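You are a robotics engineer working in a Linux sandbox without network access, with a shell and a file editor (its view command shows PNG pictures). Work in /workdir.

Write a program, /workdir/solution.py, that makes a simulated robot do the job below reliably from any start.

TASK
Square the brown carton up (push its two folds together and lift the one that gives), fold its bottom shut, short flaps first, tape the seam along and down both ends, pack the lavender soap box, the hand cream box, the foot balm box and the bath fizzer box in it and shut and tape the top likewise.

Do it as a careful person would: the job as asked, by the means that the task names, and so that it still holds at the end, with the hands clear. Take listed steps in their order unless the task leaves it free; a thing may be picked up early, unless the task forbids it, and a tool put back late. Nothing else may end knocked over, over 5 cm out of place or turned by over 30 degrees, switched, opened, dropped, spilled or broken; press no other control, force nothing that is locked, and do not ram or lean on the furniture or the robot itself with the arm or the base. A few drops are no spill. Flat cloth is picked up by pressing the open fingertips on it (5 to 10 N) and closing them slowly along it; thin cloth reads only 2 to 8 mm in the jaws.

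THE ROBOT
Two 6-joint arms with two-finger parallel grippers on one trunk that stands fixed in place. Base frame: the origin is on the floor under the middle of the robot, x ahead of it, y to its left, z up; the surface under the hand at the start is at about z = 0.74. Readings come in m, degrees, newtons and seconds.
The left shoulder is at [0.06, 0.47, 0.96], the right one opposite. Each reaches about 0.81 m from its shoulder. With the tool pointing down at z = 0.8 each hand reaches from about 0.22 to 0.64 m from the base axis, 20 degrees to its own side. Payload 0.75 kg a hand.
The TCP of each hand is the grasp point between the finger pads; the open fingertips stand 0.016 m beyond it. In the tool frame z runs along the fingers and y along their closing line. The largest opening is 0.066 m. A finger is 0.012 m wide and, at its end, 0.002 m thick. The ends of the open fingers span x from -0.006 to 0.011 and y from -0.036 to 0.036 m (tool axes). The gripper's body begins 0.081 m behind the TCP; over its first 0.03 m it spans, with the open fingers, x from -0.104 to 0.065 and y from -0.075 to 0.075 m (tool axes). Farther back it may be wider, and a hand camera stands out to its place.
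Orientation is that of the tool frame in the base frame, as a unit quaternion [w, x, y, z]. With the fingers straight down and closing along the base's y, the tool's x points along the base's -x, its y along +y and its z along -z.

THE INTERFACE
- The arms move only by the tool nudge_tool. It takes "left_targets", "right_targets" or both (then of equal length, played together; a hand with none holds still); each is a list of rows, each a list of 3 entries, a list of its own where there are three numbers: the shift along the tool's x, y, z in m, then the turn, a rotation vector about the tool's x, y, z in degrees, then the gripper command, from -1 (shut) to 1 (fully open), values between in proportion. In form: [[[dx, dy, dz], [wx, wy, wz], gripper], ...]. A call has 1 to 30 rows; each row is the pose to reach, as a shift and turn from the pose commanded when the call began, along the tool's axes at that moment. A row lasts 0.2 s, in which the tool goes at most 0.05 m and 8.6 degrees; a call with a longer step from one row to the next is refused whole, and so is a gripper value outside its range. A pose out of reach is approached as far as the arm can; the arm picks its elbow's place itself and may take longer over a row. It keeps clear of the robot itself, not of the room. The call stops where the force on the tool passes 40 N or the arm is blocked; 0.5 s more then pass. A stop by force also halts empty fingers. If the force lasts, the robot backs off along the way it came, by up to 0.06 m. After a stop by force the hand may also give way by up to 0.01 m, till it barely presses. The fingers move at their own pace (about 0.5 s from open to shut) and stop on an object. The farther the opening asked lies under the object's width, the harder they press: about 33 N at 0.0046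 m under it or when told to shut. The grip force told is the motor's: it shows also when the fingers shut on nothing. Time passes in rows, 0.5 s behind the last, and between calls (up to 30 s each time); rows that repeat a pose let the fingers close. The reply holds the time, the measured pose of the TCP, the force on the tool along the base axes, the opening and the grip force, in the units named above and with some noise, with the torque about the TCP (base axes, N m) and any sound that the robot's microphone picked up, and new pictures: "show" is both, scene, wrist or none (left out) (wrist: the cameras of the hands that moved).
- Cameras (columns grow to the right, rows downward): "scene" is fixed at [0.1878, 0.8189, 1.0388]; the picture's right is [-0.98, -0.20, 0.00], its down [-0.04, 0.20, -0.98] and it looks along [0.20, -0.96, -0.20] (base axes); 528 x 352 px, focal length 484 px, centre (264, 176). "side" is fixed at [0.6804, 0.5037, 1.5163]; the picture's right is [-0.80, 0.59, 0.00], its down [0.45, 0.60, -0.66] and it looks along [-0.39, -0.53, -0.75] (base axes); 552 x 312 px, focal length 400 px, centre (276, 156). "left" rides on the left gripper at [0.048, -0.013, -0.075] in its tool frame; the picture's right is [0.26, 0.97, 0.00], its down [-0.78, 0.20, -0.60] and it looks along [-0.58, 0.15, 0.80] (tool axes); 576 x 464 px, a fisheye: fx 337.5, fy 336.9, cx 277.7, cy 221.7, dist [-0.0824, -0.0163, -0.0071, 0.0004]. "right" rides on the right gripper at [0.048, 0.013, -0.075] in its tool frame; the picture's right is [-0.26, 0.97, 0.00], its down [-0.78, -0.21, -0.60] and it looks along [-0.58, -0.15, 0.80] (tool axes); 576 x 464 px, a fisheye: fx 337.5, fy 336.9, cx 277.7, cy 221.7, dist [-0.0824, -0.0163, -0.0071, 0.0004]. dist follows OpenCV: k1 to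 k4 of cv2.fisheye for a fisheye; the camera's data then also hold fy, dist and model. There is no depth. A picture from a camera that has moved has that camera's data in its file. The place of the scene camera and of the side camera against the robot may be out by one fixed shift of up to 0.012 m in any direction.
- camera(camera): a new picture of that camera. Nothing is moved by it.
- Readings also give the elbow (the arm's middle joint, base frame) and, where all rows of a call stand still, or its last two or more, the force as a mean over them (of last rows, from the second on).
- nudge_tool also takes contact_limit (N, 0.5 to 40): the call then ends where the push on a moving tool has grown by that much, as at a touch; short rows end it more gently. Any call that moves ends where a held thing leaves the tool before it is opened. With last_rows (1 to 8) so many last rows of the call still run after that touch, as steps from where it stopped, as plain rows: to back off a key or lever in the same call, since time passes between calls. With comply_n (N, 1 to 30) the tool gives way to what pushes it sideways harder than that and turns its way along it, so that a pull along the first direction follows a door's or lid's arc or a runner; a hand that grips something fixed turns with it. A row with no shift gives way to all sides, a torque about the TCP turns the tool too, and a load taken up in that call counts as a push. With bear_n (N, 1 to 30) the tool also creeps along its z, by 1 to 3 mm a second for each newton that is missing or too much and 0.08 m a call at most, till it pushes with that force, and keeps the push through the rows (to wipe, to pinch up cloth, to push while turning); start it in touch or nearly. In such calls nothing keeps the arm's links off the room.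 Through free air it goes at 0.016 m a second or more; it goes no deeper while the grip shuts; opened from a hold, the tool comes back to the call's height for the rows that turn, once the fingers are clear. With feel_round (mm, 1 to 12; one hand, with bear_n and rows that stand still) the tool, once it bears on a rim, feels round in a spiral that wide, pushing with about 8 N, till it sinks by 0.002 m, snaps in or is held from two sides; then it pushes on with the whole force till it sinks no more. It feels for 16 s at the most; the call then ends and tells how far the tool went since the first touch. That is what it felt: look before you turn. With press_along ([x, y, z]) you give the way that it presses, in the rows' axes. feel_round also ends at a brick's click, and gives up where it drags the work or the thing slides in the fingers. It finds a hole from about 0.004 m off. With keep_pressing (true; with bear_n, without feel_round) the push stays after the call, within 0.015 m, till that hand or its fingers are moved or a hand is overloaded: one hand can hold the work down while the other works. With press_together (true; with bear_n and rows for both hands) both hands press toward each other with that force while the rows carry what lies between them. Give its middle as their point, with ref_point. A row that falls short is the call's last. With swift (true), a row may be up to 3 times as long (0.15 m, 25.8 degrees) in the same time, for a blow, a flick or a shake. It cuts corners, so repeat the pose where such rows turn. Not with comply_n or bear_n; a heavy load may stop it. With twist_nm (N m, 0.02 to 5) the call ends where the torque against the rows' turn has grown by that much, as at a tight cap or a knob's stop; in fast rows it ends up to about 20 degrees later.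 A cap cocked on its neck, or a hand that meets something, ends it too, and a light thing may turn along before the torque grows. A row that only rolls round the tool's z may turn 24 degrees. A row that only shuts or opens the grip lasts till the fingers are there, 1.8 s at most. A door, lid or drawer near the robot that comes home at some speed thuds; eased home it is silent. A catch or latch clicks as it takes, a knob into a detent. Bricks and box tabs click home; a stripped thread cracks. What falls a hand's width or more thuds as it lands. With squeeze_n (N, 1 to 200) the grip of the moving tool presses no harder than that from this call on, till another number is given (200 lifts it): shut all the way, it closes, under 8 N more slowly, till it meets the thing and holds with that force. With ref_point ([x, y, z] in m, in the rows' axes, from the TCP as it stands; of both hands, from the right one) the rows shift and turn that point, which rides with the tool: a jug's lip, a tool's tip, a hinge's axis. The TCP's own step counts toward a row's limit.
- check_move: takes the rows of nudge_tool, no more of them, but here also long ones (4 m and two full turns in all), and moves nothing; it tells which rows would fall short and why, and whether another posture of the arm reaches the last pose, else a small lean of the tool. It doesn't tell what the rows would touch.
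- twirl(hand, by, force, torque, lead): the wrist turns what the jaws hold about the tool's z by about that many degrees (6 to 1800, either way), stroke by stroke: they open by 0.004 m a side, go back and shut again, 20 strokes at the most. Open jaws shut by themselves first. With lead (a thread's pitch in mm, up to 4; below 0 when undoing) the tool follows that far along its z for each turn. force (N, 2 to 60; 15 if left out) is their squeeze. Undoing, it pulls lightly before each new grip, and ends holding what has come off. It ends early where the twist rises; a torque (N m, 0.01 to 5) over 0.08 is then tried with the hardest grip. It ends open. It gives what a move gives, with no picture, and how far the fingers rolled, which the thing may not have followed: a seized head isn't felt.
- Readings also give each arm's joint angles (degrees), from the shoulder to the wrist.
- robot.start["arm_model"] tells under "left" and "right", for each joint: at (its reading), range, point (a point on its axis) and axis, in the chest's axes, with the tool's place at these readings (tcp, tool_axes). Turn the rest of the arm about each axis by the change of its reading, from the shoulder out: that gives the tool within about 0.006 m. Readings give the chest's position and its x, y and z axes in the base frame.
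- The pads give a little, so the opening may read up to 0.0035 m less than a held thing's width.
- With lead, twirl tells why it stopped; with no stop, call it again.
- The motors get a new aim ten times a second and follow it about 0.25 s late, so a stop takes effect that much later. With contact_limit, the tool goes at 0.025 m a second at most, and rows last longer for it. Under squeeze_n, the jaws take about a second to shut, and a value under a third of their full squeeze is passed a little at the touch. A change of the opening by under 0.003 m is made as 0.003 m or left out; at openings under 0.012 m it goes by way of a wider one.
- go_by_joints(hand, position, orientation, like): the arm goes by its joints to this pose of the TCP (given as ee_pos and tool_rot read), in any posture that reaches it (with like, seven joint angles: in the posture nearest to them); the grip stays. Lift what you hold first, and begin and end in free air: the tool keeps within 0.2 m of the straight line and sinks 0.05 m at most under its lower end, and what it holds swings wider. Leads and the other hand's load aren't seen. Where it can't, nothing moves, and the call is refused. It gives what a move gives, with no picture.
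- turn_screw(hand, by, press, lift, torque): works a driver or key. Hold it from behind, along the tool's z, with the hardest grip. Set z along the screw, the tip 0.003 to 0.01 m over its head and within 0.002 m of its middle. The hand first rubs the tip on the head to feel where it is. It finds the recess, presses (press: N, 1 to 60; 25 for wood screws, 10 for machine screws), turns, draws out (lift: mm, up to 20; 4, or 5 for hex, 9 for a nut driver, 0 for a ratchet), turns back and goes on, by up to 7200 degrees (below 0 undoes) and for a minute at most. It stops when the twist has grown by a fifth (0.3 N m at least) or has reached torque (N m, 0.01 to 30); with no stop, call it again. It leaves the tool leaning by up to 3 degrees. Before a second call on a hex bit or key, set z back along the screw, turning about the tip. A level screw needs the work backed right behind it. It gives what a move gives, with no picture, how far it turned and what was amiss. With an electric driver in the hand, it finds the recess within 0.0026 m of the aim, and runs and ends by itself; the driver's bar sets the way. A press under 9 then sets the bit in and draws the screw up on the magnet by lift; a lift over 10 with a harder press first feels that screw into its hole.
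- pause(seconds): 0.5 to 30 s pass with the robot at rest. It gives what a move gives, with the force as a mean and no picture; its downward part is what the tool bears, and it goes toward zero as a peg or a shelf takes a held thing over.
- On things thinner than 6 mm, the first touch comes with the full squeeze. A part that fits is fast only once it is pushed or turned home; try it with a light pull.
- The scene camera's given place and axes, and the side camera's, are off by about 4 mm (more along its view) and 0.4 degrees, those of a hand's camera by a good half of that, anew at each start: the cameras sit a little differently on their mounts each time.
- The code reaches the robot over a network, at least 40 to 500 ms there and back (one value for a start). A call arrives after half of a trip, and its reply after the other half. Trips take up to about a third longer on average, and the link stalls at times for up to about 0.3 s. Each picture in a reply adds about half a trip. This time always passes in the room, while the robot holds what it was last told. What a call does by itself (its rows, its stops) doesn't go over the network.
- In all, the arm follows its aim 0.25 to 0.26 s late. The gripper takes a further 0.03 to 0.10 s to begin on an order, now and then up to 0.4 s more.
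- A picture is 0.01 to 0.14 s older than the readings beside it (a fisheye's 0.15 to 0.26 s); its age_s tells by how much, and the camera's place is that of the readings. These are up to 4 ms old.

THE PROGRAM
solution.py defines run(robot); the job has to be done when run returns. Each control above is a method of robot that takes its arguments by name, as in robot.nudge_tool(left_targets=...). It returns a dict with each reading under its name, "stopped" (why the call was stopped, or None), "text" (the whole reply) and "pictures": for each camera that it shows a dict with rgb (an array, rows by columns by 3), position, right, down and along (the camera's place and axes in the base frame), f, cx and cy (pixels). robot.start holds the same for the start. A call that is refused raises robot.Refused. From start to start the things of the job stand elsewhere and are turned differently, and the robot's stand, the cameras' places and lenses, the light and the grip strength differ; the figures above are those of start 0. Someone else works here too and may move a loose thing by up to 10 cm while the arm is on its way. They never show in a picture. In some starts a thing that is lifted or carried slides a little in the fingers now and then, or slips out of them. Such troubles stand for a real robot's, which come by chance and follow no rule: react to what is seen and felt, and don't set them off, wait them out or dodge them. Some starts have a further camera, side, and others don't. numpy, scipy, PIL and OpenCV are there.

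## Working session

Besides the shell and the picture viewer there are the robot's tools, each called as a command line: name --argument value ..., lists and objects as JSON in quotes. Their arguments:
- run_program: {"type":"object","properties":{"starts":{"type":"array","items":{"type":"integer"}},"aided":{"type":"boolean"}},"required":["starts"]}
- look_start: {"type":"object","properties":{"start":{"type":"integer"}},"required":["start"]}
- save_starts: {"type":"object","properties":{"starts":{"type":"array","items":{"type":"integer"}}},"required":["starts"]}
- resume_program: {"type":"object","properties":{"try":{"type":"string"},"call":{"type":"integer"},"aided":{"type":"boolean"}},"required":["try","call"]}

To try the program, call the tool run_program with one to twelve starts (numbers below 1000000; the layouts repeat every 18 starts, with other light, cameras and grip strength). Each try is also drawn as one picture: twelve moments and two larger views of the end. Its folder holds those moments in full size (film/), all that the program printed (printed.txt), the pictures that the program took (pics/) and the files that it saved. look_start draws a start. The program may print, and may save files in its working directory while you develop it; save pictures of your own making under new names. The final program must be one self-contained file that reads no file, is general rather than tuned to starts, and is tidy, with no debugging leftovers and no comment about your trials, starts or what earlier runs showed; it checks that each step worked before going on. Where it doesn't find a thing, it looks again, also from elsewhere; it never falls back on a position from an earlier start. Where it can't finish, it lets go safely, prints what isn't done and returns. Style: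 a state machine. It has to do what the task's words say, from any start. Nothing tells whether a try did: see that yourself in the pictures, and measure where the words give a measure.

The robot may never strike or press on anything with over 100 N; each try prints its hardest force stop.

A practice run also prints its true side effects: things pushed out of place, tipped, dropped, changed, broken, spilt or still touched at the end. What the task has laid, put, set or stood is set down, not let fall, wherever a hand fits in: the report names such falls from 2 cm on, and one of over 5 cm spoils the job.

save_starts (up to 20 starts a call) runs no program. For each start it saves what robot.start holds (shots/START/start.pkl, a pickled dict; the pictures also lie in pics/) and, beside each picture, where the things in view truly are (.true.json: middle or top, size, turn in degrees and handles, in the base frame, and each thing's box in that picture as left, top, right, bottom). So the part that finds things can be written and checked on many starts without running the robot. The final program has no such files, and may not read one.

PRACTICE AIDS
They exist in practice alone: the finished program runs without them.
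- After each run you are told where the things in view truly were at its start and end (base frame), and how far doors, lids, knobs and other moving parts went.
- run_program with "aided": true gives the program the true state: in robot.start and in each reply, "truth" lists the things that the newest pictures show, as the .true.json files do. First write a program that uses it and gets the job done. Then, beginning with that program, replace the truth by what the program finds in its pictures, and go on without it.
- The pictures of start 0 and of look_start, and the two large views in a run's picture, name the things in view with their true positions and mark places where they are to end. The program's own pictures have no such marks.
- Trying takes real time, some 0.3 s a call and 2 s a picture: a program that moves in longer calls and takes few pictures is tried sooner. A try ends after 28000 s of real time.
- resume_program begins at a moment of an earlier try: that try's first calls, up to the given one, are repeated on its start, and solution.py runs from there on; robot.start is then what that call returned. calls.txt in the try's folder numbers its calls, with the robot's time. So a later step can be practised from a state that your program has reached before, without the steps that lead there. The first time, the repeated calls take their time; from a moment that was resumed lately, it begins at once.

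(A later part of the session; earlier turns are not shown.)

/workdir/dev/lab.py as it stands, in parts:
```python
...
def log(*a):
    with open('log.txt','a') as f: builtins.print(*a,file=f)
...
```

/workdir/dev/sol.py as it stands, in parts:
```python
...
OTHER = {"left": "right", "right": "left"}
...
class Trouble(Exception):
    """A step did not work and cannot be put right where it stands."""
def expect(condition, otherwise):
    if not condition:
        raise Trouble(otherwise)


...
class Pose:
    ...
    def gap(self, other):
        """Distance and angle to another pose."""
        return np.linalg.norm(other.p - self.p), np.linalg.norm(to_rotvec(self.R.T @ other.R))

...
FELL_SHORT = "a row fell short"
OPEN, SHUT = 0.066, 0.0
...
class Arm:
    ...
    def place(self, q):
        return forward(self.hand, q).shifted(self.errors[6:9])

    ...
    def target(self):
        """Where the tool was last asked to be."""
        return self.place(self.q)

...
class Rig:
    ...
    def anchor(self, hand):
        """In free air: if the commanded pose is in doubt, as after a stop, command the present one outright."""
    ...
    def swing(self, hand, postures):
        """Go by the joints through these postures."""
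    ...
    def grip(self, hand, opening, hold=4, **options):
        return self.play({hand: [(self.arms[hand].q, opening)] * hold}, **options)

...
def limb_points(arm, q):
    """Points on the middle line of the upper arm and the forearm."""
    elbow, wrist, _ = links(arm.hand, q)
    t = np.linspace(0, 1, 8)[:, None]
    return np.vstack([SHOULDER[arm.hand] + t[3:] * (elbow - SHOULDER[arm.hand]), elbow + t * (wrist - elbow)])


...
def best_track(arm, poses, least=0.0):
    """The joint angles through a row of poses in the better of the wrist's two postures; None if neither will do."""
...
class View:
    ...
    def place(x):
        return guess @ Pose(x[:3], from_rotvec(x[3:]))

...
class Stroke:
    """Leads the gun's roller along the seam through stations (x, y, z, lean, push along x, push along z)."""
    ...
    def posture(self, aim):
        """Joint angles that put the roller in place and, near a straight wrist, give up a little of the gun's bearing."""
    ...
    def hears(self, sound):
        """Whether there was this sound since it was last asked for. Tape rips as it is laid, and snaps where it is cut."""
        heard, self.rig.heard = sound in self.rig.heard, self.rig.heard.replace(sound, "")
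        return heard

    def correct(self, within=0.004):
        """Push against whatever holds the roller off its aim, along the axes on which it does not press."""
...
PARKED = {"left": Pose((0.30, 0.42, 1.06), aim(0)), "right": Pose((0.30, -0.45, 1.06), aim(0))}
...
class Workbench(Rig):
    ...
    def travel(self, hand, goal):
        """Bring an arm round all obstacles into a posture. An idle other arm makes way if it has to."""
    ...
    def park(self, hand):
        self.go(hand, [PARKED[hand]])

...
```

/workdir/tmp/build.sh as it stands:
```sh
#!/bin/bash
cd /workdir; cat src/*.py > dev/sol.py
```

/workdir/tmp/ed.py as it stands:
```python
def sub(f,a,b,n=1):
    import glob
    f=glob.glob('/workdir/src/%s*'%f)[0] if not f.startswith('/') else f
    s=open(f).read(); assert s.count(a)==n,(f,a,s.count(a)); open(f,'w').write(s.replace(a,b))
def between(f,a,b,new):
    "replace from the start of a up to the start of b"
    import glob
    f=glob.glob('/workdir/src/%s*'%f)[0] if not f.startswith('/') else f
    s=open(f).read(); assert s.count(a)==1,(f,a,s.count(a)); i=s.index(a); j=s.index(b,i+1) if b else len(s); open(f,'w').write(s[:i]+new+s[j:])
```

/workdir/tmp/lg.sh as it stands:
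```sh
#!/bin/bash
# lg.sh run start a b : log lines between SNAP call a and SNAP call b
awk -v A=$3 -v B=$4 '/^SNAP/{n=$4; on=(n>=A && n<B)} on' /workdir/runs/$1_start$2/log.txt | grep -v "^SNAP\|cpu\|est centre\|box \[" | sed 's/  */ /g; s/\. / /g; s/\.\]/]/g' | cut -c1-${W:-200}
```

```bash
cd /workdir; grep -v "^ *box\|est centre" runs/094_start24/log.txt | tail -24 | sed 's/ G[0-9]* / /; s/err //' | cut -c1-130
```

```text
   hold 13.8 w 21.7
#314 [-150    3  -28   16    5    0    0    0] [-27  14  11] w 21.7 F [-8 -4 -4] TRUE [-122.  -18.  -47.] rot [-0.2 -0.1] th 1.5
#316 [-150    3  -28   16    5    0    0    0] [  9 -20   3] w 21.7 F [-4 -1 -7] TRUE [-158.   15.  -39.] rot [-0.  -0.4] th -0.7
#318 [-150    3  -28   16    5    0    0    0] [-21  12  -2] w 21.7 F [ 2  1 -4] TRUE [-128.  -17.  -36.] rot [ 0.  -0.5] th 2.2
#320 [-150    3  -28   16    5    0    0    0] [  4 -11   1] w 21.7 F [-4 -3 -5] TRUE [-153.    8.  -37.] rot [-0.3 -0.4] th -0.1
#322 [-150    3  -28   16    5    0    0    0] [-16   9  -2] w 21.7 F [ 2  1 -4] TRUE [-133.  -13.  -35.] rot [-0.2 -0.2] th 1.7
#324 [-104    3  -28   16    5    0    0    0] [ 5  0 -2] w 22.0 F [-11  -5  -2] TRUE [-115.   -5.  -35.] rot [-0.1  1.6] th 1.3
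#326 [-150    3  -28   16    5    0    0    0] [-18   9   1] w 21.7 F [ 6  4 -6] TRUE [-133.  -14.  -37.] rot [0.1 0.2] th 2.3
#328 [-150    3  -28   16    5    0    0    0] [-1 -8  1] w 21.7 F [ 2  0 -8] TRUE [-151.    3.  -38.] rot [0.2 0.4] th 0.6
#330 [-150    3  -28   16    5    0    0    0] [-16   8  -3] w 21.7 F [ 3  2 -6] TRUE [-137.  -14.  -35.] rot [0.1 0.5] th 2.3
#332 [-150    3  -28   16    5    0    0    0] [-5 -5  0] w 21.7 F [ 0  0 -5] TRUE [-148.   -1.  -37.] rot [0.3 0.5] th 1.2
#334 [-150    3  -28   16    5    0    0    0] [-12   4  -2] w 21.7 F [ 1  2 -4] TRUE [-140.   -9.  -35.] rot [-0.1  0.5] th 1.7
#336 [-104    3  -28   16    5    0    0    0] [ 7 -4 -1] w 22.0 F [-10  -4  -1] TRUE [-116.   -3.  -36.] rot [0.8 1.4] th 1.9
#338 [-150    3  -28   16    5    0    0    0] [-11   2  -1] w 22.0 F [ 7  3 -6] TRUE [-142.   -8.  -37.] rot [0.3 0.8] th 1.7
#340 [-104    3  -28   16    5    0    0    0] [ 6 -5 -2] w 22.0 F [-11  -4  -4] TRUE [-116.   -2.  -35.] rot [0.8 1.5] th 1.9
#342 [-150    3  -28   16    5    0    0    0] [-13   2  -1] w 22.0 F [ 6  4 -6] TRUE [-141.  -10.  -37.] rot [1.  0.9] th 2.3
#344 [-96   3 -28  16   5   0   0   0] [ 8 -6 -1] w 22.5 F [-11  -4  -3] TRUE [-115.   -5.  -37.] rot [1.8 3. ] th 2.7
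#346 [-150    3  -28   16    5    0    0    0] [-14   2   0] w 22.0 F [ 5  4 -7] TRUE [-139.  -13.  -39.] rot [1.9 0.5] th 3.5
#348 [-88   3 -28  16   5   0   0   0] [10 -6 -2] w 23.0 F [-11  -4  -3] TRUE [-117.   -7.  -35.] rot [2.6 5.3] th 3.5
   TROUBLE end ['step', 'tape']
#348 t=686.4  l e[  7.7 -10.5  36. ] 5.0° F[-0.1  1.4 26. ] w65.8 r e[ 13.2 -10.9 -13.7] 2.2° F[11.6  2.8 -3.1] w23.0
>>   failed: end
   cpu 3.0
SNAP draw_back call 352 t 689.0
```

```bash
cd /workdir && cp tmp/cfg_base.py dev/cfg.py && cat >> dev/cfg.py <<'E'
    def climb(self,y):
        for bank,lean in ((15,17),(28,17),(-15,22),(0,24)):
            self.bank=bank
            self.run((-0.13, y, -0.024, lean, 0, 0),speed=0.05)
            self.correct()
            self.hears('rip')
            self.run((-0.102, y, -0.024, lean, 5, 0))
            self.run((-0.100, y, -0.020, lean+2, 5, 0))
            if self.hears('rip'): log('RIP at',bank,lean); break
            self.run((-0.13, y, -0.024, lean, 0, 0),speed=0.05)
        raise Trouble('end')
    Stroke.climb=climb
E
sed -i "s/^UNTIL=.*/UNTIL=['tape_end','draw_back']/" dev/cfg.py
```

```text
(no output)
```

resume_program --try "090_start24" --call 287 --aided true

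```text
start 24: the program ran to its end; ended at 677 s after 46 calls; force stops 1, the hardest at 40 N; side effects: care tray was pushed out of place; care carton back bottom is still touched; care carton front bottom is still touched; care gun is still touched; picture: runs/095_start24/film.png
truly, at the start (base frame, m): brown carton middle [0.36, -0.14, 0.742], turned -118.0 degrees; lavender soap box middle [0.466, 0.273, 0.759], turned 172.0 degrees; brown carton inside top [0.321, -0.119, 0.813], turned -118.0 degrees; hand cream box middle [0.449, 0.189, 0.761], turned 172.0 degrees; foot balm box middle [0.33, 0.296, 0.758], turned 172.0 degrees; bath fizzer box middle [0.311, 0.213, 0.769], turned 172.0 degrees; grey gift tray middle [0.393, 0.242, 0.746], turned 172.0 degrees; brown carton left bottom flap middle [0.302, -0.075, 0.748], turned to 0.0 degrees (shut 90.0, open 0.0); brown carton front bottom flap middle [0.284, -0.099, 0.742], turned to 0.0 degrees (shut 90.0, open 0.0); brown carton back bottom flap middle [0.217, -0.222, 0.751], turned to 0.0 degrees (shut 90.0, open 0.0); brown carton left wall middle [0.374, -0.114, 0.748], turned to 2.0 degrees (shut 90.0, open 0.0); brown carton back wall middle [0.293, -0.263, 0.751], turned to 178.0 degrees (shut 90.0, open 0.0); brown carton right bottom flap middle [0.206, -0.251, 0.744], turned to -0.0 degrees (shut 90.0, open 0.0); brown carton right wall middle [0.279, -0.29, 0.744], turned to 2.0 degrees (shut 90.0, open 0.0); brown carton left top flap middle [0.447, -0.153, 0.748], turned to 0.0 degrees (shut 90.0, open 0.0); brown carton front top flap middle [0.436, -0.182, 0.742], turned to 0.0 degrees (shut 90.0, open 0.0)
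truly, at the end (base frame, m): brown carton middle [0.35, -0.169, 0.861], turned -5.0 degrees; lavender soap box middle [0.47, 0.355, 0.759], turned 172.0 degrees; brown carton inside top [0.357, -0.098, 0.906], turned -5.0 degrees; hand cream box middle [0.453, 0.271, 0.761], turned 172.0 degrees; foot balm box middle [0.334, 0.378, 0.758], turned 172.0 degrees; bath fizzer box middle [0.315, 0.295, 0.769], turned 172.0 degrees; brown carton left bottom flap middle [0.294, -0.094, 0.904], turned to 96.9 degrees (shut 90.0, open 0.0); brown carton back bottom flap middle [0.367, -0.062, 0.914], turned to 86.3 degrees (shut 90.0, open 0.0); brown carton front bottom flap middle [0.353, -0.134, 0.913], turned to 88.1 degrees (shut 90.0, open 0.0); tape gun middle [0.504, -0.046, 0.956], turned -57.0 degrees; brown carton left wall middle [0.258, -0.088, 0.861], turned to 87.2 degrees (shut 90.0, open 0.0); brown carton back wall middle [0.37, -0.027, 0.861], turned to 92.8 degrees (shut 90.0, open 0.0); brown carton right bottom flap middle [0.427, -0.103, 0.9], turned to 103.0 degrees (shut 90.0, open 0.0); brown carton left top flap middle [0.258, -0.088, 0.779], turned to 0.0 degrees (shut 90.0, open 0.0); brown carton right wall middle [0.461, -0.108, 0.861], turned to 87.2 degrees (shut 90.0, open 0.0); brown carton back top flap middle [0.37, -0.025, 0.775], turned to -2.7 degrees (shut 90.0, open 0.0)
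truly, parts that move: brown carton left bottom flap turns from 90 (shut) to 0 (open) degrees: 0 at the start, 0 to 97.3 on the way, 96.9 at the end; brown carton front bottom flap turns from 90 (shut) to 0 (open) degrees: 0 at the start, 0 to 90.6 on the way, 88.1 at the end; brown carton back bottom flap turns from 90 (shut) to 0 (open) degrees: 0 at the start, 0 to 90.7 on the way, 86.3 at the end; brown carton left wall turns from 90 (shut) to 0 (open) degrees: 2 at the start, 2 to 87.3 on the way, 87.2 at the end; brown carton back wall turns from 90 (shut) to 0 (open) degrees: 178 at the start, 92.7 to 178 on the way, 92.8 at the end; brown carton right bottom flap turns from 90 (shut) to 0 (open) degrees: -0 at the start, -0 to 103.1 on the way, 103 at the end; brown carton right wall turns from 90 (shut) to 0 (open) degrees: 2 at the start, 2 to 87.3 on the way, 87.2 at the end; brown carton left top flap turns from 90 (shut) to 0 (open) degrees: 0 at the start, 0 to 0 on the way, 0 at the end
```

```bash
cd /workdir; grep -v "^ *box\|est centre" runs/095_start24/log.txt | tail -28 | sed 's/ G[0-9]* / /; s/err //' | cut -c1-130
```

```text
resumed fetch_gun 287
>> fetch gun
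   fit#294 [ 0.361 -0.085  0.911] yaw 174.2 skew 3.9 [91. 93. 91. 83.] share 0.60 n 435 moved [ 4. -1.]
   hold 14.6 w 21.7
   cpu 2.6
SNAP tape call 306 t 644.1
>> tape
   hold 14.2 w 21.7
#312 [-130    3  -24   17    0    0    0   15] [-2 -3 10] w 21.7 F [ 2  1 -7] TRUE [-125.    1.  -40.] rot [-0.4 -0.9] th -6.9
#314 [-130    3  -24   17    0    0    0   15] [-2  0  3] w 21.7 F [ 4  3 -6] TRUE [-127.   -1.  -33.] rot [-0.6 -0.1] th -7.3
#316 [-102    3  -24   17    5    0    0   15] [ 3 -1  2] w 22.5 F [-10  -4  -3] TRUE [-119.    1.  -31.] rot [-1.1  4.1] th -11.2
#318 [-100    3  -20   19    5    0    0   15] [ 2 -2  3] w 23.0 F [-12  -7  -2] TRUE [-120.   -0.  -28.] rot [-0.5  5.2] th -10.3
#320 [-130    3  -24   17    0    0    0   15] [ 0 -2  0] w 22.0 F [ 7  6 -7] TRUE [-131.   -3.  -33.] rot [0.8 0.3] th -11.4
#322 [-130    3  -24   17    0    0    0   28] [ 0 -2 -1] w 22.0 F [ 8 10 -9] TRUE [-133.   -0.  -32.] rot [0.4 1. ] th -20.2
#324 [-102    3  -24   17    5    0    0   28] [ 7 -5  1] w 22.5 F [-13  -9   1] TRUE [-122.   -1.  -35.] rot [1.7 4. ] th -20.5
#326 [-100    3  -20   19    5    0    0   28] [ 5 -6  2] w 23.0 F [-13 -10   0] TRUE [-125.   -2.  -31.] rot [2.  6.1] th -19.2
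#328 [-130    3  -24   17    0    0    0   28] [ 2 -4  0] w 22.2 F [-1  0 -2] TRUE [-140.   -9.  -39.] rot [4.2 2.4] th -19.4
   ! 329 stopped in row 5 (right hand): the force on the tool passed its limit at 40 N (the readings are from after the stop); the
   TROUBLE the tape gun was stopped: stopped in row 5 (right hand): the force on the tool passed its limit at 40 N (the readings a
#329 t=675.0  l e[ 0.  -1.5 -0. ] 0.1° F[-1.5  1.1  5.7] w66.0 r e[-0.5 -1.  15.3] 1.5° F[-6.8 -7.8 -6.6] w22.2
>>   failed: the tape gun was stopped: stopped in row 5 (right hand): the force on the tool passed its limit at 40 N (the readings
   cpu 2.2
SNAP draw_back call 333 t 677.1
```

```bash
cd /workdir && cp tmp/cfg_base.py dev/cfg.py && sed -i "s/^UNTIL=.*/UNTIL=[]/" dev/cfg.py && bash tmp/lg.sh 090 17 1040 1125 | cut -c1-230 | head -60; sed -n '/def fold_short_flaps/,/def fetch_gun/p' src/80_job.py
```

```text
>> fold short flaps
 fit#1075 [ 0.378 -0.108 0.845] yaw 158.9 skew -1.1 [-81 7 -79 1] share 0.70 n 281 moved [-7 2]
 ! 1078 left hand out of reach, approached as far as the arm can: row 3 (row 3: the arm would meet the other arm; short by 0.027 m and 4.0 degrees)
 ! 1080 left hand out of reach, approached as far as the arm can: row 1 (row 1: the arm would meet the other arm; short by 0.022 m and 3.0 degrees)
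 ! 1082 left hand out of reach, approached as far as the arm can: row 1 (row 1: the arm would meet the other arm; short by 0.024 m and 3.0 degrees)
 TROUBLE the left hand was stopped on its way: a row fell short ['fold_short_flaps', 'take_up', 'go', 'travel', 'expect']
#1082 t=1803.4 l e[ 14.1 13.2 -26.9] 4.0° F[ 2.6 -3.9 -2 ] w54.1 r e[ 0.4 -0.5 -1.3] 0.4° F[ 0.4 2.1 -1.5] w66.0
>> failed: the left hand was stopped on its way: a row fell short
 box#1085 [ 0.372 -0.107 0.792] yaw 160.5 up [-0.001 -0 1 ] rms 1.2 bbf=90 btf=-81 bw=91 fbf=90 ftf=-79 lbf=90 ltf=0 rbf=90 rtf=-3 rw=88
>> draw back
 box#1093 [ 0.37 -0.105 0.792] yaw 160.6 up [0 0 1] rms 1.0 bbf=90 btf=-81 bw=91 fbf=90 ftf=-79 lbf=90 ltf=0 lw=88 rbf=90 rtf=-1 rw=88
>> look again
 fit#1102 [ 0.375 -0.102 0.845] yaw 159.8 skew -0.9 [-79 -1 -81 -1] share 0.75 n 273 moved [-4 6]
 fit#1102 [ 0.375 -0.102 0.845] yaw 159.8 skew -0.9 [-79 -1 -81 -2] share 0.75 n 273 moved [-4 6]
 fit#1102 [ 0.377 -0.104 0.845] yaw 159.6 skew -3.5 [21 6 15 -2] share 0.39 n 241 moved [-1 4]
 fit#1102 [ 0.375 -0.102 0.845] yaw 159.7 skew -1.0 [-79 80 -81 80] share 0.63 n 289 moved [-4 6]
 fit#1102 [ 0.37 -0.114 0.845] yaw 152.7 skew -7.3 [23 80 10 80] share 0.21 n 271 moved [-9 -6]
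 fit#1102 [ 0.352 -0.094 0.845] yaw 72.5 skew 1.5 [52 90 24 90] share 0.21 n 381 moved [-27 14]
 fit#1102 [ 0.375 -0.1 0.845] yaw 161.6 skew 1.0 [91 90 90 90] share 0.09 n 311 moved [-3 8]
 box#1105 [ 0.37 -0.105 0.792] yaw 160.6 up [ 0.003 -0 1 ] rms 1.0 bbf=90 btf=-81 bw=91 fbf=90 ftf=-79 ltf=0 lw=88 rbf=90 rtf=-1 rw=88
 tray true [0.389, 0.303, 0.746] 159.0 est-true [14 9 -6]
>> fold short flaps
 ! 1108 left hand out of reach, approached as far as the arm can: row 5 (row 5: the arm would meet the other arm; short by 0.024 m and 2.0 degrees)
 REFUSED 1109 go_by_joints it found no way there; nothing moved
 ! 1110 left hand out of reach, approached as far as the arm can: row 2 (row 2: the arm would meet the other arm; short by 0.025 m and 2.0 degrees)
 ! 1112 left hand out of reach, approached as far as the arm can: row 1 (row 1: the arm would meet the other arm; short by 0.025 m and 2.0 degrees)
 TROUBLE the left hand was stopped on its way: a row fell short ['fold_short_flaps', 'take_up', 'go', 'travel', 'expect']
#1112 t=1847.1 l e[12.3 16.2 7.7] 2.0° F[-0.8 2.8 0 ] w53.8 r e[-0.7 -2.1 -7.5] 1.0° F[-0.5 -0.9 0.3] w66.0
>> failed: the left hand was stopped on its way: a row fell short
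 box#1115 [ 0.37 -0.105 0.792] yaw 160.6 up [ 0.003 -0 1 ] rms 1.0 bbf=90 btf=-81 bw=91 fbf=90 ftf=-79 ltf=0 lw=88 rbf=90 rtf=-1 rw=88
>> draw back
 box#1123 [ 0.37 -0.105 0.792] yaw 160.6 up [ 0.003 -0 1 ] rms 1.0 bbf=90 btf=-81 bw=91 fbf=90 ftf=-79 ltf=0 lw=88 rbf=90 rtf=-1 rw=88
>> look again
 fit#1132 [ 0.374 -0.106 0.845] yaw 159.5 skew -1.7 [-80 5 -76 -1] share 0.73 n 279 moved [-1 -4]
 fit#1132 [ 0.374 -0.104 0.845] yaw 158.4 skew -2.5 [-80 4 -79 0] share 0.69 n 278 moved [-0 -2]
 fit#1132 [ 0.375 -0.105 0.845] yaw 159.3 skew -1.7 [-15 4 -13 0] share 0.45 n 293 moved [-0 -3]
 fit#1132 [ 0.373 -0.106 0.845] yaw 159.5 skew -1.7 [-80 81 -76 80] share 0.53 n 338 moved [-1 -4]
 fit#1132 [ 0.382 -0.082 0.845] yaw 159.7 skew 0.6 [-5 81 9 80] share 0.31 n 340 moved [ 7 20]
 fit#1132 [ 0.378 -0.091 0.845] yaw 168.3 skew 6.8 [25 88 51 90] share 0.22 n 396 moved [ 4 11]
 fit#1132 [ 0.379 -0.091 0.845] yaw 168.2 skew 7.0 [89 91 91 90] share 0.17 n 448 moved [ 4 11]
 box#1135 [ 0.37 -0.105 0.792] yaw 160.6 up [ 0.003 -0 1 ] rms 1.0 bbf=90 btf=-81 bw=91 fbf=90 ftf=-79 ltf=0 lw=88 rbf=90 rtf=-1 rw=88
 tray true [0.39, 0.303, 0.746] 159.0 est-true [13 9 -6]
    def fold_short_flaps(self):
        """Fold both short flaps in and crease them, so that they stay down."""
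        if self.carton.depth == ON_FLAPS:
            self.place_carton(lambda carton: self.ease(creasing_plan(carton), "carton"), CREASING_PLACE)
        else:
            self.place_carton(self.closing_ease, TOP_PLACE)
        carton = self.carton
        self.take_up(creasing_plan(carton), (0.054, 0.054))
        self.work(crease, carton, (0, 0.055, 0.054, 0.015), speed=0.06)
        self.settle(*HANDS, within=0.003)
        self.work(crease, carton, *[(angle, radius, 0.054, 0, force) for angle, radius, force in (
            (0, 0.055, 0), (20, 0.052, 2), (45, 0.048, 3), (70, 0.044, 5), (90, 0.04, 6), (110, 0.038, 6))], speed=0.05)
        for angle, opening in ((130, 0.036), (145, 0.028), (155, 0.022)):
            self.work(crease, carton, (angle, 0.036, opening, 0, 7), opening=opening, speed=0.02, hold=2, squeeze_n=15)
        self.wait(5)
        self.work(crease, carton, (130, 0.036, 0.054), (90, 0.04, 0.054), (50, 0.05, 0.054, 0.02), opening=0.054, speed=0.06, squeeze_n=200)
        self.rise(*HANDS, height=0.045)
        self.carton.angles[1::2] = 90
        return "fold_long_flaps"

    def fold_long_flaps(self):
        """Fold both long flaps over and leave the left hand holding them down."""
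        self.find_carton()
        if self.carton.depth == ON_FLAPS:
            self.place_carton(self.closing_ease, BOTTOM_PLACE)
        rim, first = self.carton.rim, min(*self.carton.angles[::2], 50) - 5
        self.take_up(folding_plan(rim, first), (OPEN, SHUT))
        self.work(fold, rim, (first, 0.055, 0.015), speed=0.06)
        self.settle(*HANDS, within=0.003)
        self.work(fold, rim, *[(angle, np.interp(angle, (35, 90), (0.055, 0.043)), 0, np.interp(angle, (-60, 35, 90), (0, 4, 8)))
                               for angle in np.linspace(first + 10, 90, 8)], speed=0.05)
        expect(all(self.arms[hand].miss(fold(rim, hand, 90, 0.043))[2] < 0.012 for hand in HANDS), "the long flaps do not go down")
        self.move([hold_seam(rim, *stage) for stage in ((0, 7, 7), (42, 7, 7), (42, 0, 15))], turn=20, hold=1)
        self.left.holds, self.left.source = "flaps", hold_seam(rim, 42, 0, 15)
        self.carton.angles[::2] = 90
        self.move(right=[fold(rim, "right", 90, 0.04, 0.01), fold(rim, "right", 90, 0.04, 0.06).shifted(rim.R @ (0, 0.04, 0))], speed=0.06)
        return "fetch_gun"

    def fetch_gun(self):
```

```bash
cd /workdir && cat src/25_space.py && sed -n '/def space/,/def find_carton/p' src/70_bench.py
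```

```text
# --------------------------------------------------------------- free space

def block_points(low, high, spacing=0.025):
    """Points on the faces of a block."""
    axes = [np.linspace(a, b, 2 + int((b - a) / spacing)) for a, b in zip(low, high)]
    points = np.stack(np.meshgrid(*axes), -1).reshape(-1, 3)
    return points[np.any((points == low) | (points == high), axis=1)]


def corners_of(low, high):
    return np.array(list(product(*zip(low, high))), float)


class Block:
    """An obstacle: a block between two corners in a frame."""

    def __init__(self, frame, low, high):
        self.to_local, self.low, self.high = frame.inv(), np.array(low, float), np.array(high, float)

    def distance(self, points):
        local = self.to_local @ points
        beyond = np.maximum(self.low - local, local - self.high)
        return (np.linalg.norm(np.maximum(beyond, 0), axis=-1) + np.minimum(beyond.max(-1), 0)).min()


class Stand(Block):
    """The robot's own stand, from which its controller keeps the hands a centimetre away."""

    def distance(self, points):
        distance = super().distance(points)
        return min(distance, 3 * (distance - 0.01))


TABLE_TOP = Block(Pose(), (-1, -2, 0), (2, 2, TABLE))
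STAND = Stand(Pose(), (-0.4, -0.62, 0), (0.165, 0.62, 0.83))
HAND_BODY = np.vstack([block_points(*corners) for corners in (
    ((-0.017, -0.075, -0.1), (0.026, 0.075, -0.072)), ((0.03, -0.022, -0.085), (0.065, 0.022, -0.065)),
    ((-0.104, -0.03, -0.125), (-0.05, 0.03, -0.083)), ((-0.035, -0.035, -0.2), (0.035, 0.035, -0.1)))])


def hand_points(opening):
    """Points on a hand with its fingers this far apart, in the tool frame."""
    finger = [(x, side * (opening / 2 + y), z)
              for t in np.linspace(0, 1, 4) for x in (-0.002 - 0.023 * t, 0.010 + 0.022 * t)
              for y in (0, 0.002 + 0.022 * t) for z in [0.016 - 0.066 * t] for side in (-1, 1)]
    return np.vstack([finger, HAND_BODY])


def limb_points(arm, q):
    """Points on the middle line of the upper arm and the forearm."""
    elbow, wrist, _ = links(arm.hand, q)
    t = np.linspace(0, 1, 8)[:, None]
    return np.vstack([SHOULDER[arm.hand] + t[3:] * (elbow - SHOULDER[arm.hand]), elbow + t * (wrist - elbow)])


class Space:
    """What one arm, with what it carries, has to keep clear of."""

    def __init__(self, arm, blocks, points, other=None):
        self.arm, self.blocks, self.points = arm, blocks, points
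        self.other = other and (cKDTree(other.target @ np.vstack([hand_points(other.opening), other.load])),
                                cKDTree(limb_points(other, other.q)))

    def room(self, q):
        """The least distance to anything at these joint angles."""
        hand, limbs = self.arm.place(q) @ self.points, limb_points(self.arm, q)
        if joint_margin(q) < 3 or (limbs[-1] - SHOULDER[self.arm.hand])[:2] @ cos_sin(q[0]) < 0.08:
            return -1.0
        gaps = [min(block.distance(hand), block.distance(limbs) - 0.035) for block in self.blocks]
        gaps.append(np.hypot(*(hand[hand[:, 2] < 1.05] - SHOULDER[self.arm.hand])[:, :2].T).min(initial=1) - 0.09)
        gaps.append(np.linalg.norm(hand[::4, None] - limbs[None, :4], axis=-1).min() - 0.05)
        gaps.append((q[2] - STRETCHED_ELBOW) / 500)
        if self.other:
            for tree, thick in zip(self.other, (0.015, 0.05)):
                gaps += [tree.query(hand)[0].min() - thick, tree.query(limbs)[0].min() - thick - 0.035]
        return min(gaps)

    def passable(self, a, b, margins):
        """Whether the way by the joints from a to b keeps margins that may be less near its two ends."""
        count = 2 + int(np.abs(b - a).max() / 3)
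        for t in sorted(np.linspace(0, 1, count), key=lambda t: abs(t - 0.5)):
            steps = np.array([t, 1 - t]) * (count - 1)
            if self.room(a + t * (b - a)) < min(0.025, *(np.array(margins) + 0.002 * steps)):
                return False
        return True

    def route(self, goal):
        """Postures that lead to the goal, or None."""
        arm, start = self.arm, self.arm.q

        def leaving(q, back, height):
            """Draw back along the fingers, then go up."""
            drawn = arm.place(q) @ Pose((0, 0, -back))
            return [arm.solve(drawn, q), arm.solve(drawn.shifted(0, 0, height), q)]

        exits = ((0, 0), (0, 0.05), (0.03, 0), (0, 0.12), (0.03, 0.08), (0, 0.2))
        outs, ins = ([leaving(q, *exit) for exit in exits] for q in (start, goal))
        ways = [a + b[::-1] for a in outs for b in ins]
        ways += [outs[RANDOM.integers(5)] + [(start + goal) / 2 + RANDOM.normal(0, 22, 6) - (0, 20, 0, 0, 0, 0)]
                 + ins[RANDOM.integers(5)][::-1] for _ in range(200)]
        for way in ways:
            if any(q is None for q in way):
                continue
            stops = [start] + [q for q, before in zip(way + [goal], [start] + way) if np.abs(q - before).max() > 0.2]
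            margins = [min(0.025, self.room(q) - 0.003) for q in stops]
            if min(margins) >= min(margins[0], margins[-1], 0.012) and all(
                    self.passable(*stops[i:i + 2], margins[i:i + 2]) for i in range(len(stops) - 1)):
                return stops[1:] or [goal]
        return None


def comfort(track):
    """How well postures keep off the joints' stops, a stretched elbow and a straight or whirling wrist: under 0 is too near."""
    if any(q is None or q[4] * track[0][4] < 0 for q in track):
        return -1.0
    whirl = np.abs(np.diff(track, axis=0)).max(initial=0)
    return min((80 - whirl) / 20, *(min((joint_margin(q) - 6) / 6, (q[2] - STRETCHED_ELBOW - 8) / 16, (abs(q[4]) - 9) / 8) for q in track))


def best_track(arm, poses, least=0.0):
    """The joint angles through a row of poses in the better of the wrist's two postures; None if neither will do."""
    q, tracks = arm.solve(poses[0]), []
    if q is None:
        return None
    for near in sorted((q, np.r_[q[:3], wrap(q[3] + 180), -q[4], wrap(q[5] + 180)]), key=lambda q: abs(q[3])):
        track = []
        for pose in poses:
            near = arm.solve(pose, near)
            if near is None:
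                return None
            track.append(near)
        if comfort(track) >= least:
            tracks.append(track)
    return max(tracks, key=lambda track: min(comfort(track), 1) - np.abs(track)[:, 3].max() / 90, default=None)


def by_distance(places, origin):
    return sorted(places, key=lambda place: np.linalg.norm(place.p - origin.p) + 0.002 * abs(wrap(place.yaw - origin.yaw)))


def easiest(options, ease):
    """The first option with an ease of 1 or more, else the one with the most; None if none is over 0."""
    best, most = None, 0
    for option in options:
        value = ease(option)
        if value >= 1:
            return option
        if value > most:
            best, most = option, value
    return best


def slide_way(start, goal, room):
    """Places through which a thing can be slid from start to goal with room all round; None if there are none."""
    least = min(0.012, room(start) - 0.004, room(goal) - 0.004)
    for spread in np.linspace(0, 0.07, 150):
        stops = [start, moved(start.toward(goal, RANDOM.uniform(0, 1) ** 2), *RANDOM.normal(0, spread, 2), 0), goal]
        way = [a.toward(b, t) for a, b in zip(stops, stops[1:]) for t in np.linspace(0, 1, 6)[1:]]
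        if all(room(place) > least for place in way):
            return way
    return None
    def space(self, hand):
        arm = self.arms[hand]
        return Space(arm, [TABLE_TOP] + self.obstacles(), np.vstack([hand_points(arm.opening), arm.load]), self.arms[OTHER[hand]])

    def travel(self, hand, goal):
        """Bring an arm round all obstacles into a posture. An idle other arm makes way if it has to."""
        other = self.arms[OTHER[hand]]
        for _ in range(3):
            self.anchor(hand)
            route = self.space(hand).route(goal)
            if not route and not other.holds and other.target.gap(PARKED[other.hand])[0] > 0.02:
                self.park(other.hand)
                route = self.space(hand).route(goal)
            expect(route, f"the {hand} hand finds no way to {np.round(self.arms[hand].place(goal).p, 3)}")
            stopped = self.swing(hand, route)
            if stopped != FELL_SHORT:
                break
        expect(not stopped, f"the {hand} hand was stopped on its way: {stopped}")

    def go(self, hand, poses, opening=None):
        """Bring a hand to the first of these poses, in a posture that reaches the others too."""
        track = best_track(self.arms[hand], poses, -0.5)
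        expect(track, f"the {hand} hand cannot reach {np.round(poses[0].p, 3)}")
        if opening is not None and opening != self.arms[hand].opening:
            self.grip(hand, opening, 2)
        self.travel(hand, track[0])

    def take_up(self, plan, openings):
        """Bring both hands to where a plan begins."""
        for (hand, _, poses), opening in zip(plan, openings):
            self.go(hand, poses, opening)

    def park(self, hand):
        self.go(hand, [PARKED[hand]])

    def rise(self, *hands, height=0.06):
        """Stop pressing and go straight up."""
        self.move(**{hand: [self.arms[hand].pose, self.arms[hand].pose.shifted(0, 0, height)] for hand in hands}, speed=0.08)

    def work(self, touch, frame, *stages, **options):
        """Take both hands through some stages of a piece of work."""
        stopped = self.lead(*both(touch, frame, *stages), **options)
        if stopped and "left the tool" in stopped:
            stopped = self.lead(*both(touch, frame, stages[-1]), **options)
        expect(not stopped or "left the tool" in stopped, f"the hands were stopped: {stopped}")

    # Finding things.

    def inspect(self, hand, points, count=1):
        """Pictures of some points from different sides, taken with little travel."""
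        arm, views = self.arms[hand], []
        if arm.opening != OPEN:
            self.grip(hand, OPEN, 2)
        postures = viewing_postures(self.space(hand), points, (0.26, 0.39), 30, 0.75)
        while postures and len(views) < count:
            self.travel(hand, min(postures, key=lambda q: np.abs(q - arm.q).max()))
            views.append(self.look(hand))
            postures = [q for q in postures if np.linalg.norm(arm.place(q).p - arm.target.p) > 0.1]
        return views

    def sight(self, hand, name, count):
        """Look at the flat carton or the tray from several postures. Returns how many of the looks told its place."""
        shape, sight = {"flat": (flat_edges()[0][::6], sight_flat), "tray": (TRAY_SHAPE, sight_tray)}[name]
        place, found = getattr(self, name), 0
        self.grip(hand, OPEN, 1)
        space = self.space(hand)
        for q in telling_tour(space, viewing_postures(space, place @ shape, (0.21, 0.35), 70), count + 4):
            self.travel(hand, q)
            view = self.look(hand)
            self.views.append(view)
            camera = sight(view, place)
            if camera is not None:
                self.sightings.append(Sighting(hand, view.joints, view.mount, camera, name))
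                found += 1
            if found == count:
                break
        self.park(hand)
        return found

    def forget(self, name):
        """The flat carton or the tray no longer lies where it was sighted."""
        self.sightings = [s._replace(place=f"{name} until {len(self.sightings)}") if s.place == name else s
                          for s in self.sightings]

    def learn(self):
        """Work out the arms' errors, and where the flat carton and the tray lie, from all sightings so far."""
        self.sightings, (errors, places, _) = explain(self.sightings)
        for hand, arm in self.arms.items():
            arm.q = arm.q + errors[hand][:6] - arm.errors[:6]
            arm.errors = errors[hand]
        for view in self.views:
            view.pose = true_camera(view.hand, view.joints, view.mount, errors[view.hand])
        self.flat, self.tray = places.get("flat", self.flat), places.get("tray", self.tray)

    def find_tray(self, views):
        guess = max((spot_tray(view, self.tray.p, 0.3) for view in views), key=lambda found: found[1])[0]
        guess = moved(guess, 0, 0, 180 * (abs(wrap(guess.yaw - self.tray.yaw)) > 90))
        x, share, _ = fit_outline(views, is_not_mat, lambda x: [moved(guess, *x) @ TRAY_SHAPE], vec(0.02, 0.02, 6), crisp=False)
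        expect(share > 0.4, "the tray does not show")
        self.tray = moved(guess, *x)

    def find_boxes(self, views, names):
        """Find these boxes on the tray or round it, with more pictures if need be."""
        for name in names:
            expected = self.boxes.get(name)
            for reach in (0.17, 0.17, 0.3, 0.4):
                views = views or self.inspect("left", self.tray @ TRAY_SHAPE, 3)
                place, score = find_box(views, BOXES[name], self.tray.p, reach, self.table)
                if is_sure(place, score, expected, 0.015):
                    break
                expected, views = place, []
            else:
                raise Trouble(f"the {name} does not show")
            self.boxes[name] = place

    def find_tray_and_boxes(self):
        views = self.inspect("left", self.tray @ TRAY_SHAPE, 3)
        self.find_tray(views)
        self.find_boxes(views, list(self.boxes))

    def find_gun(self, views):
        """Find the tape gun in these pictures or in new ones."""
        for _ in range(3):
            place, share = max(map(spot_gun, views), key=lambda found: found[1], default=(None, 0))
            if share > 0.4:
                self.gun = fit_gun(views, place)[0]
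                return
            views = self.inspect("right", (self.gun or on_table(0.44, -0.52, 0)) @ np.vstack(GUN_SHAPE), 2)
        raise Trouble("the tape gun does not show")

    def find_carton(self, skew=3.0, guesses=()):
```

```bash
cd /workdir && grep -n "self\.go(\|take_up(\|self\.travel(" src/*.py | cut -c1-170; sed -n '/def ease(/,/def space/p' src/70_bench.py
```

```text
src/70_bench.py:73:        self.travel(hand, track[0])
src/70_bench.py:75:    def take_up(self, plan, openings):
src/70_bench.py:78:            self.go(hand, poses, opening)
src/70_bench.py:81:        self.go(hand, [PARKED[hand]])
src/70_bench.py:103:            self.travel(hand, min(postures, key=lambda q: np.abs(q - arm.q).max()))
src/70_bench.py:115:            self.travel(hand, q)
src/70_bench.py:195:        self.go(hand, [arm.source.shifted(0, 0, 0.17), arm.source])
src/70_bench.py:215:            self.go(hand, path, SHUT)
src/70_bench.py:265:        self.go(hand, path, OPEN)
src/70_bench.py:282:        self.take_up(plan, (SHUT, OPEN))
src/80_job.py:134:        self.take_up(squaring_plan(flat), (SHUT, OPEN))
src/80_job.py:153:        self.take_up(straightening_plan(flat, first), (SHUT, OPEN))
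src/80_job.py:205:        self.take_up(creasing_plan(carton), (0.054, 0.054))
src/80_job.py:224:        self.take_up(folding_plan(rim, first), (OPEN, SHUT))
src/80_job.py:241:            self.go("right", [grasp.shifted(0, 0, 0.09), grasp], OPEN)
src/80_job.py:268:        self.go("right", taping_plan(rim)[0][2])
src/80_job.py:319:        self.take_up(flipping_plan(carton, first), (SHUT, OPEN))
src/80_job.py:346:        self.take_up(spreading_plan(rim), (OPEN, OPEN))
src/80_job.py:366:            self.go("left", plan[0][2], OPEN)
src/80_job.py:390:        self.go("left", [seat.shifted(0, 0, 0.12), seat])
    def ease(self, plan, *without, besides=()):
        """How comfortably a plan can be carried out: 1 is ample, 0 is not at all."""
        tracks = []
        for hand, _, poses in plan:
            tracks.append(best_track(self.arms[hand], poses))
            if tracks[-1] is None:
                return 0.0
        blocks, least = self.obstacles(*without) + list(besides), min(1.0, *map(comfort, tracks))
        for (hand, points, _), track in zip(plan, tracks):
            for q in track:
                least = min(least, Space(self.arms[hand], blocks, points).room(q) / 0.015)
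                if least <= 0:
                    return 0.0
        return least

    def space(self, hand):
        def ease(hand, path):
            pressed = min(STAND.distance(pose.shifted(0, 0, -0.025) @ HAND_BODY) for pose in path)
            return pressed > 0 and min(pressed / 0.015, self.ease([(hand, hand_points(SHUT), path)], *without))

        paths = {hand: easiest((dragging(way, point, R) for point, R in choices), lambda path: ease(hand, path))
                 for hand, choices in grips.items()}
        if not all(paths.values()):
            return False
        for hand, path in paths.items():
            self.go(hand, path, SHUT)
        self.move(**{hand: path[1] for hand, path in paths.items()}, speed=0.06)
        self.settle(*paths)
        presses = dict.fromkeys(paths, 6.0)
        for _ in range(3):
            self.move(**{hand: path[2].amended(press=presses[hand]) for hand, path in paths.items()}, speed=0.025, hold=2)
            lacks = {hand: self.arms[hand].lack(force) for hand in paths}
            presses = {hand: np.clip(presses[hand] + lacks[hand], -4, 16) for hand in paths}
            if max(map(abs, lacks.values())) < 2.5:
                break
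        paths = {hand: [touch.amended(press=presses[hand]) for touch in path[2:]] for hand, path in paths.items()}
        self.move(**paths, speed=0.06, turn=20, hold=1)
        leads = {hand: np.zeros(3) for hand in paths}
        for _ in range(3):
            misses = {hand: self.arms[hand].miss(path[-1]) * (1, 1, 0) for hand, path in paths.items()}
            if max(map(np.linalg.norm, misses.values())) < 0.008:
                break
            leads = {hand: np.clip(leads[hand] - misses[hand], -0.03, 0.03) for hand in paths}
            if self.lead(**{hand: path[-1].amended(leads[hand]) for hand, path in paths.items()}, speed=0.04, hold=1):
                break
        self.rise(*paths, height=0.07)
        return True

    def slide_tray(self, goal):
        """Slide the tray, with what is on it, by a fingertip near its middle."""
        own = ("tray", *self.boxes)
        way = slide_way(self.tray, goal, lambda place: self.clearance(place @ block_points(*TRAY_BLOCK), *own))
        expect(way, "there is no way to slide the tray")
        boxes = [Block(place, *box_block(BOXES[name])) for name, place in self.boxes.items()]
        spots = sorted(product(np.arange(-0.07, 0.071, 0.005), np.arange(-0.04, 0.041, 0.005), [TRAY_FLOOR]), key=np.linalg.norm)
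        spots = [spot for spot in spots if self.table.depth([self.tray @ spot, goal @ spot]) > 0.025]
        fingers = hand_points(SHUT)
        for hand, gap in product(HANDS, (0.008, 0.004)):
            axes = [aim(heading, 8, roll) for heading in (SIDE[hand] * 45, SIDE[hand] * 90, 0) for roll in (90, -90, 180)]
            grips = ((spot, R) for spot in spots for R in axes
                     if all(box.distance(placed(FINGERTIP, R, self.tray @ spot) @ fingers) > gap for box in boxes))
            if self.slide(way, {hand: islice(grips, 60)}, 11, *own):
                self.boxes = {name: goal @ self.tray.inv() @ place for name, place in self.boxes.items()}
                self.tray = goal
                return
        raise Trouble("neither hand can slide the tray")

    def pinch(self, hands, flaps, rims, bend=0):
        """Take the carton by a flap, lead it through some rims and let go. Returns False if no hand can."""
        plan = easiest(pinching_plans(self.carton, hands, flaps, rims, bend), lambda plan: self.ease(plan, "carton"))
        if not plan:
            return False
        hand, _, path = plan[0]
        arm = self.arms[hand]
        self.park(OTHER[hand])
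        self.go(hand, path, OPEN)
        self.settle(hand, within=0.003)
        self.move(**{hand: path[1]}, speed=0.05)
        self.settle(hand, within=0.003)
        self.grip(hand, SHUT)
        expect(arm.width > 0.0005, "the fingers missed the flap")
        self.move(**{hand: path[2:-1]}, speed=0.07, turn=22, hold=1)
        self.grip(hand, OPEN, 3)
        self.move(**{hand: arm.target @ Pose((0, 0, -0.036))}, speed=0.06)
        self.carton = self.carton.at(standing(rims[-1], self.carton.depth))
        return True

    def squeeze(self, rims):
        """Take the carton between the hands, lead it through some rims and let go. Returns False if they cannot."""
        plan = carrying_plan(self.carton, rims)
        if min(self.carton.angles[::2]) < -20 or not self.ease(plan, "carton"):
            return False
        self.take_up(plan, (SHUT, OPEN))
        self.settle(*HANDS)
        for part, speed in ((slice(1, 3), 0.03), (slice(3, -1), 0.06), (slice(-1, None), 0.05)):
            self.move(*[poses[part] for _, _, poses in plan], speed=speed, turn=20, hold=1)
        self.carton = self.carton.at(rims[-1])
        return True

    def carton_room(self, rim):
        """How well the carton would stand there: 1 is well on the table and clear of everything."""
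        carton = self.carton.at(rim)
        return min((self.table.depth([rim.p]) - 0.04) / 0.015, self.clearance(carton.points(), "carton") / 0.015)

    def carry_carton(self, goal):
        """Take the carton to a place, or as far toward it as one grip reaches. Returns False if it cannot be taken."""
        carton, loaded = self.carton, len(self.boxes) < len(BOXES)
        way = slide_way(carton.rim, goal, lambda rim: self.clearance(carton.at(rim).points(), "carton"))
        upright = [k for k in range(4) if abs(carton.angles[k]) < 30]
        for count in (10, 8, 6, 4, 2) if way else ():
            lifted = [rim.shifted(0, 0, 0.002 if loaded else 0.008) for rim in [carton.rim] + way[:count]]
            if self.pinch(HANDS, upright, [carton.rim] + lifted + [way[count - 1].shifted(0, 0, -0.001)]):
                return True
        return bool(way) and max(self.carton.angles) > 45 and any(self.squeeze([carton.rim] + way[:count]) for count in (10, 6, 3))

    def place_carton(self, ease, best, turns=range(-20, 21, 5)):
        """Unless ease(carton) is good where it stands, bring the carton to the nearest place to the best one where it is."""
        def worth(rim):
            value = ease(self.carton.at(rim))
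            return value > 0 and min(value, self.carton_room(rim))

        self.carton = self.carton.facing(best.yaw)
        if worth(self.carton.rim) > 0.6:
            return
        places = [moved(best, x, y, yaw) for x in np.arange(-0.09, 0.1, 0.01) for y in np.arange(-0.1, 0.1, 0.0125) for yaw in turns]
        goal = easiest((standing(place, self.carton.depth) for place in by_distance(places, best)), worth)
        expect(goal, "there is no place on the table for the next step")
        for _ in range(4):
            if worth(self.carton.rim) > 0.8 * worth(goal) or not self.carry_carton(goal):
                break
            self.find_carton()
            self.carton = self.carton.facing(best.yaw)
            if worth(self.carton.rim) > 0.3 * worth(goal):
                break
        expect(worth(self.carton.rim) > 0, "the carton could not be brought to its place")
```

```bash
cd /workdir/tmp && cat > e2.py <<'E'
from ed import *
between('25','''        if self.other:
            for tree, thick''','''    def passable''','''        return min(gaps + [self.apart(hand, limbs)])

    def apart(self, hand, limbs):
        """The distance of these points of a hand and its arm from the other arm."""
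        return min((min(tree.query(hand)[0].min(), tree.query(limbs)[0].min() - 0.035) - thick
                    for tree, thick in zip(self.other or (), (0.015, 0.05))), default=1.0)

    def crowded(self, q):
        return self.apart(self.arm.place(q) @ self.points, limb_points(self.arm, q)) < 0.02

''')
between('70','    def travel(self, hand, goal):','    def park(self','''    def travel(self, hand, goal, alone=True):
        """Bring an arm round all obstacles into a posture. Where it works alone, an idle other arm makes way if it has to."""
        other, stopped = self.arms[OTHER[hand]], None
        for _ in range(3):
            self.anchor(hand)
            space = self.space(hand)
            route = space.route(goal)
            idle = alone and not other.holds and other.target.gap(PARKED[other.hand])[0] > 0.02
            if idle and (stopped or not route or space.crowded(goal)):
                self.go(other.hand, [PARKED[other.hand]], alone=False)
                route = self.space(hand).route(goal)
            expect(route, f"the {hand} hand finds no way to {np.round(self.arms[hand].place(goal).p, 3)}")
            stopped = self.swing(hand, route)
            if stopped != FELL_SHORT:
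                break
        expect(not stopped, f"the {hand} hand was stopped on its way: {stopped}")

    def go(self, hand, poses, opening=None, alone=True):
        """Bring a hand to the first of these poses, in a posture that reaches the others too."""
        track = best_track(self.arms[hand], poses, -0.5)
        expect(track, f"the {hand} hand cannot reach {np.round(poses[0].p, 3)}")
        if opening is not None and opening != self.arms[hand].opening:
            self.grip(hand, opening, 2)
        self.travel(hand, track[0], alone)

    def take_up(self, plan, openings):
        """Bring the hands to where a plan begins, in the other order if the first bars the way."""
        starts = [(hand, poses, opening) for (hand, _, poses), opening in zip(plan, openings)]
        self.go(*starts[0])
        for second in starts[1:]:
            try:
                self.go(*second, alone=False)
            except Trouble:
                self.park(starts[0][0])
                self.go(*second)
                self.go(*starts[0], alone=False)

''')
sub('70','''        for hand, path in paths.items():
            self.go(hand, path, SHUT)
''','''        self.take_up([(hand, None, path) for hand, path in paths.items()], (SHUT, SHUT))
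''')
E
python3 e2.py && cd .. && bash tmp/build.sh && (for k in 0 1 2 5 6 8; do python3 dev/dry.py 053 $k > tmp/dry$k.txt 2>&1 & done; wait); for k in 0 1 2 5 6 8; do echo == $k; grep -i "TROUBLE\|error\|failed" tmp/dry$k.txt | cut -c1-200| head -5; tail -1 tmp/dry$k.txt | cut -c1-150; done; nproc
```

```text
== 0
  finish cpu 0 robot 9 
== 1
  finish cpu 0 robot 6 
== 2
  finish cpu 0 robot 7 
== 5
  finish cpu 0 robot 14 
== 6
  finish cpu 0 robot 10 
== 8
  finish cpu 0 robot 11 
2
```

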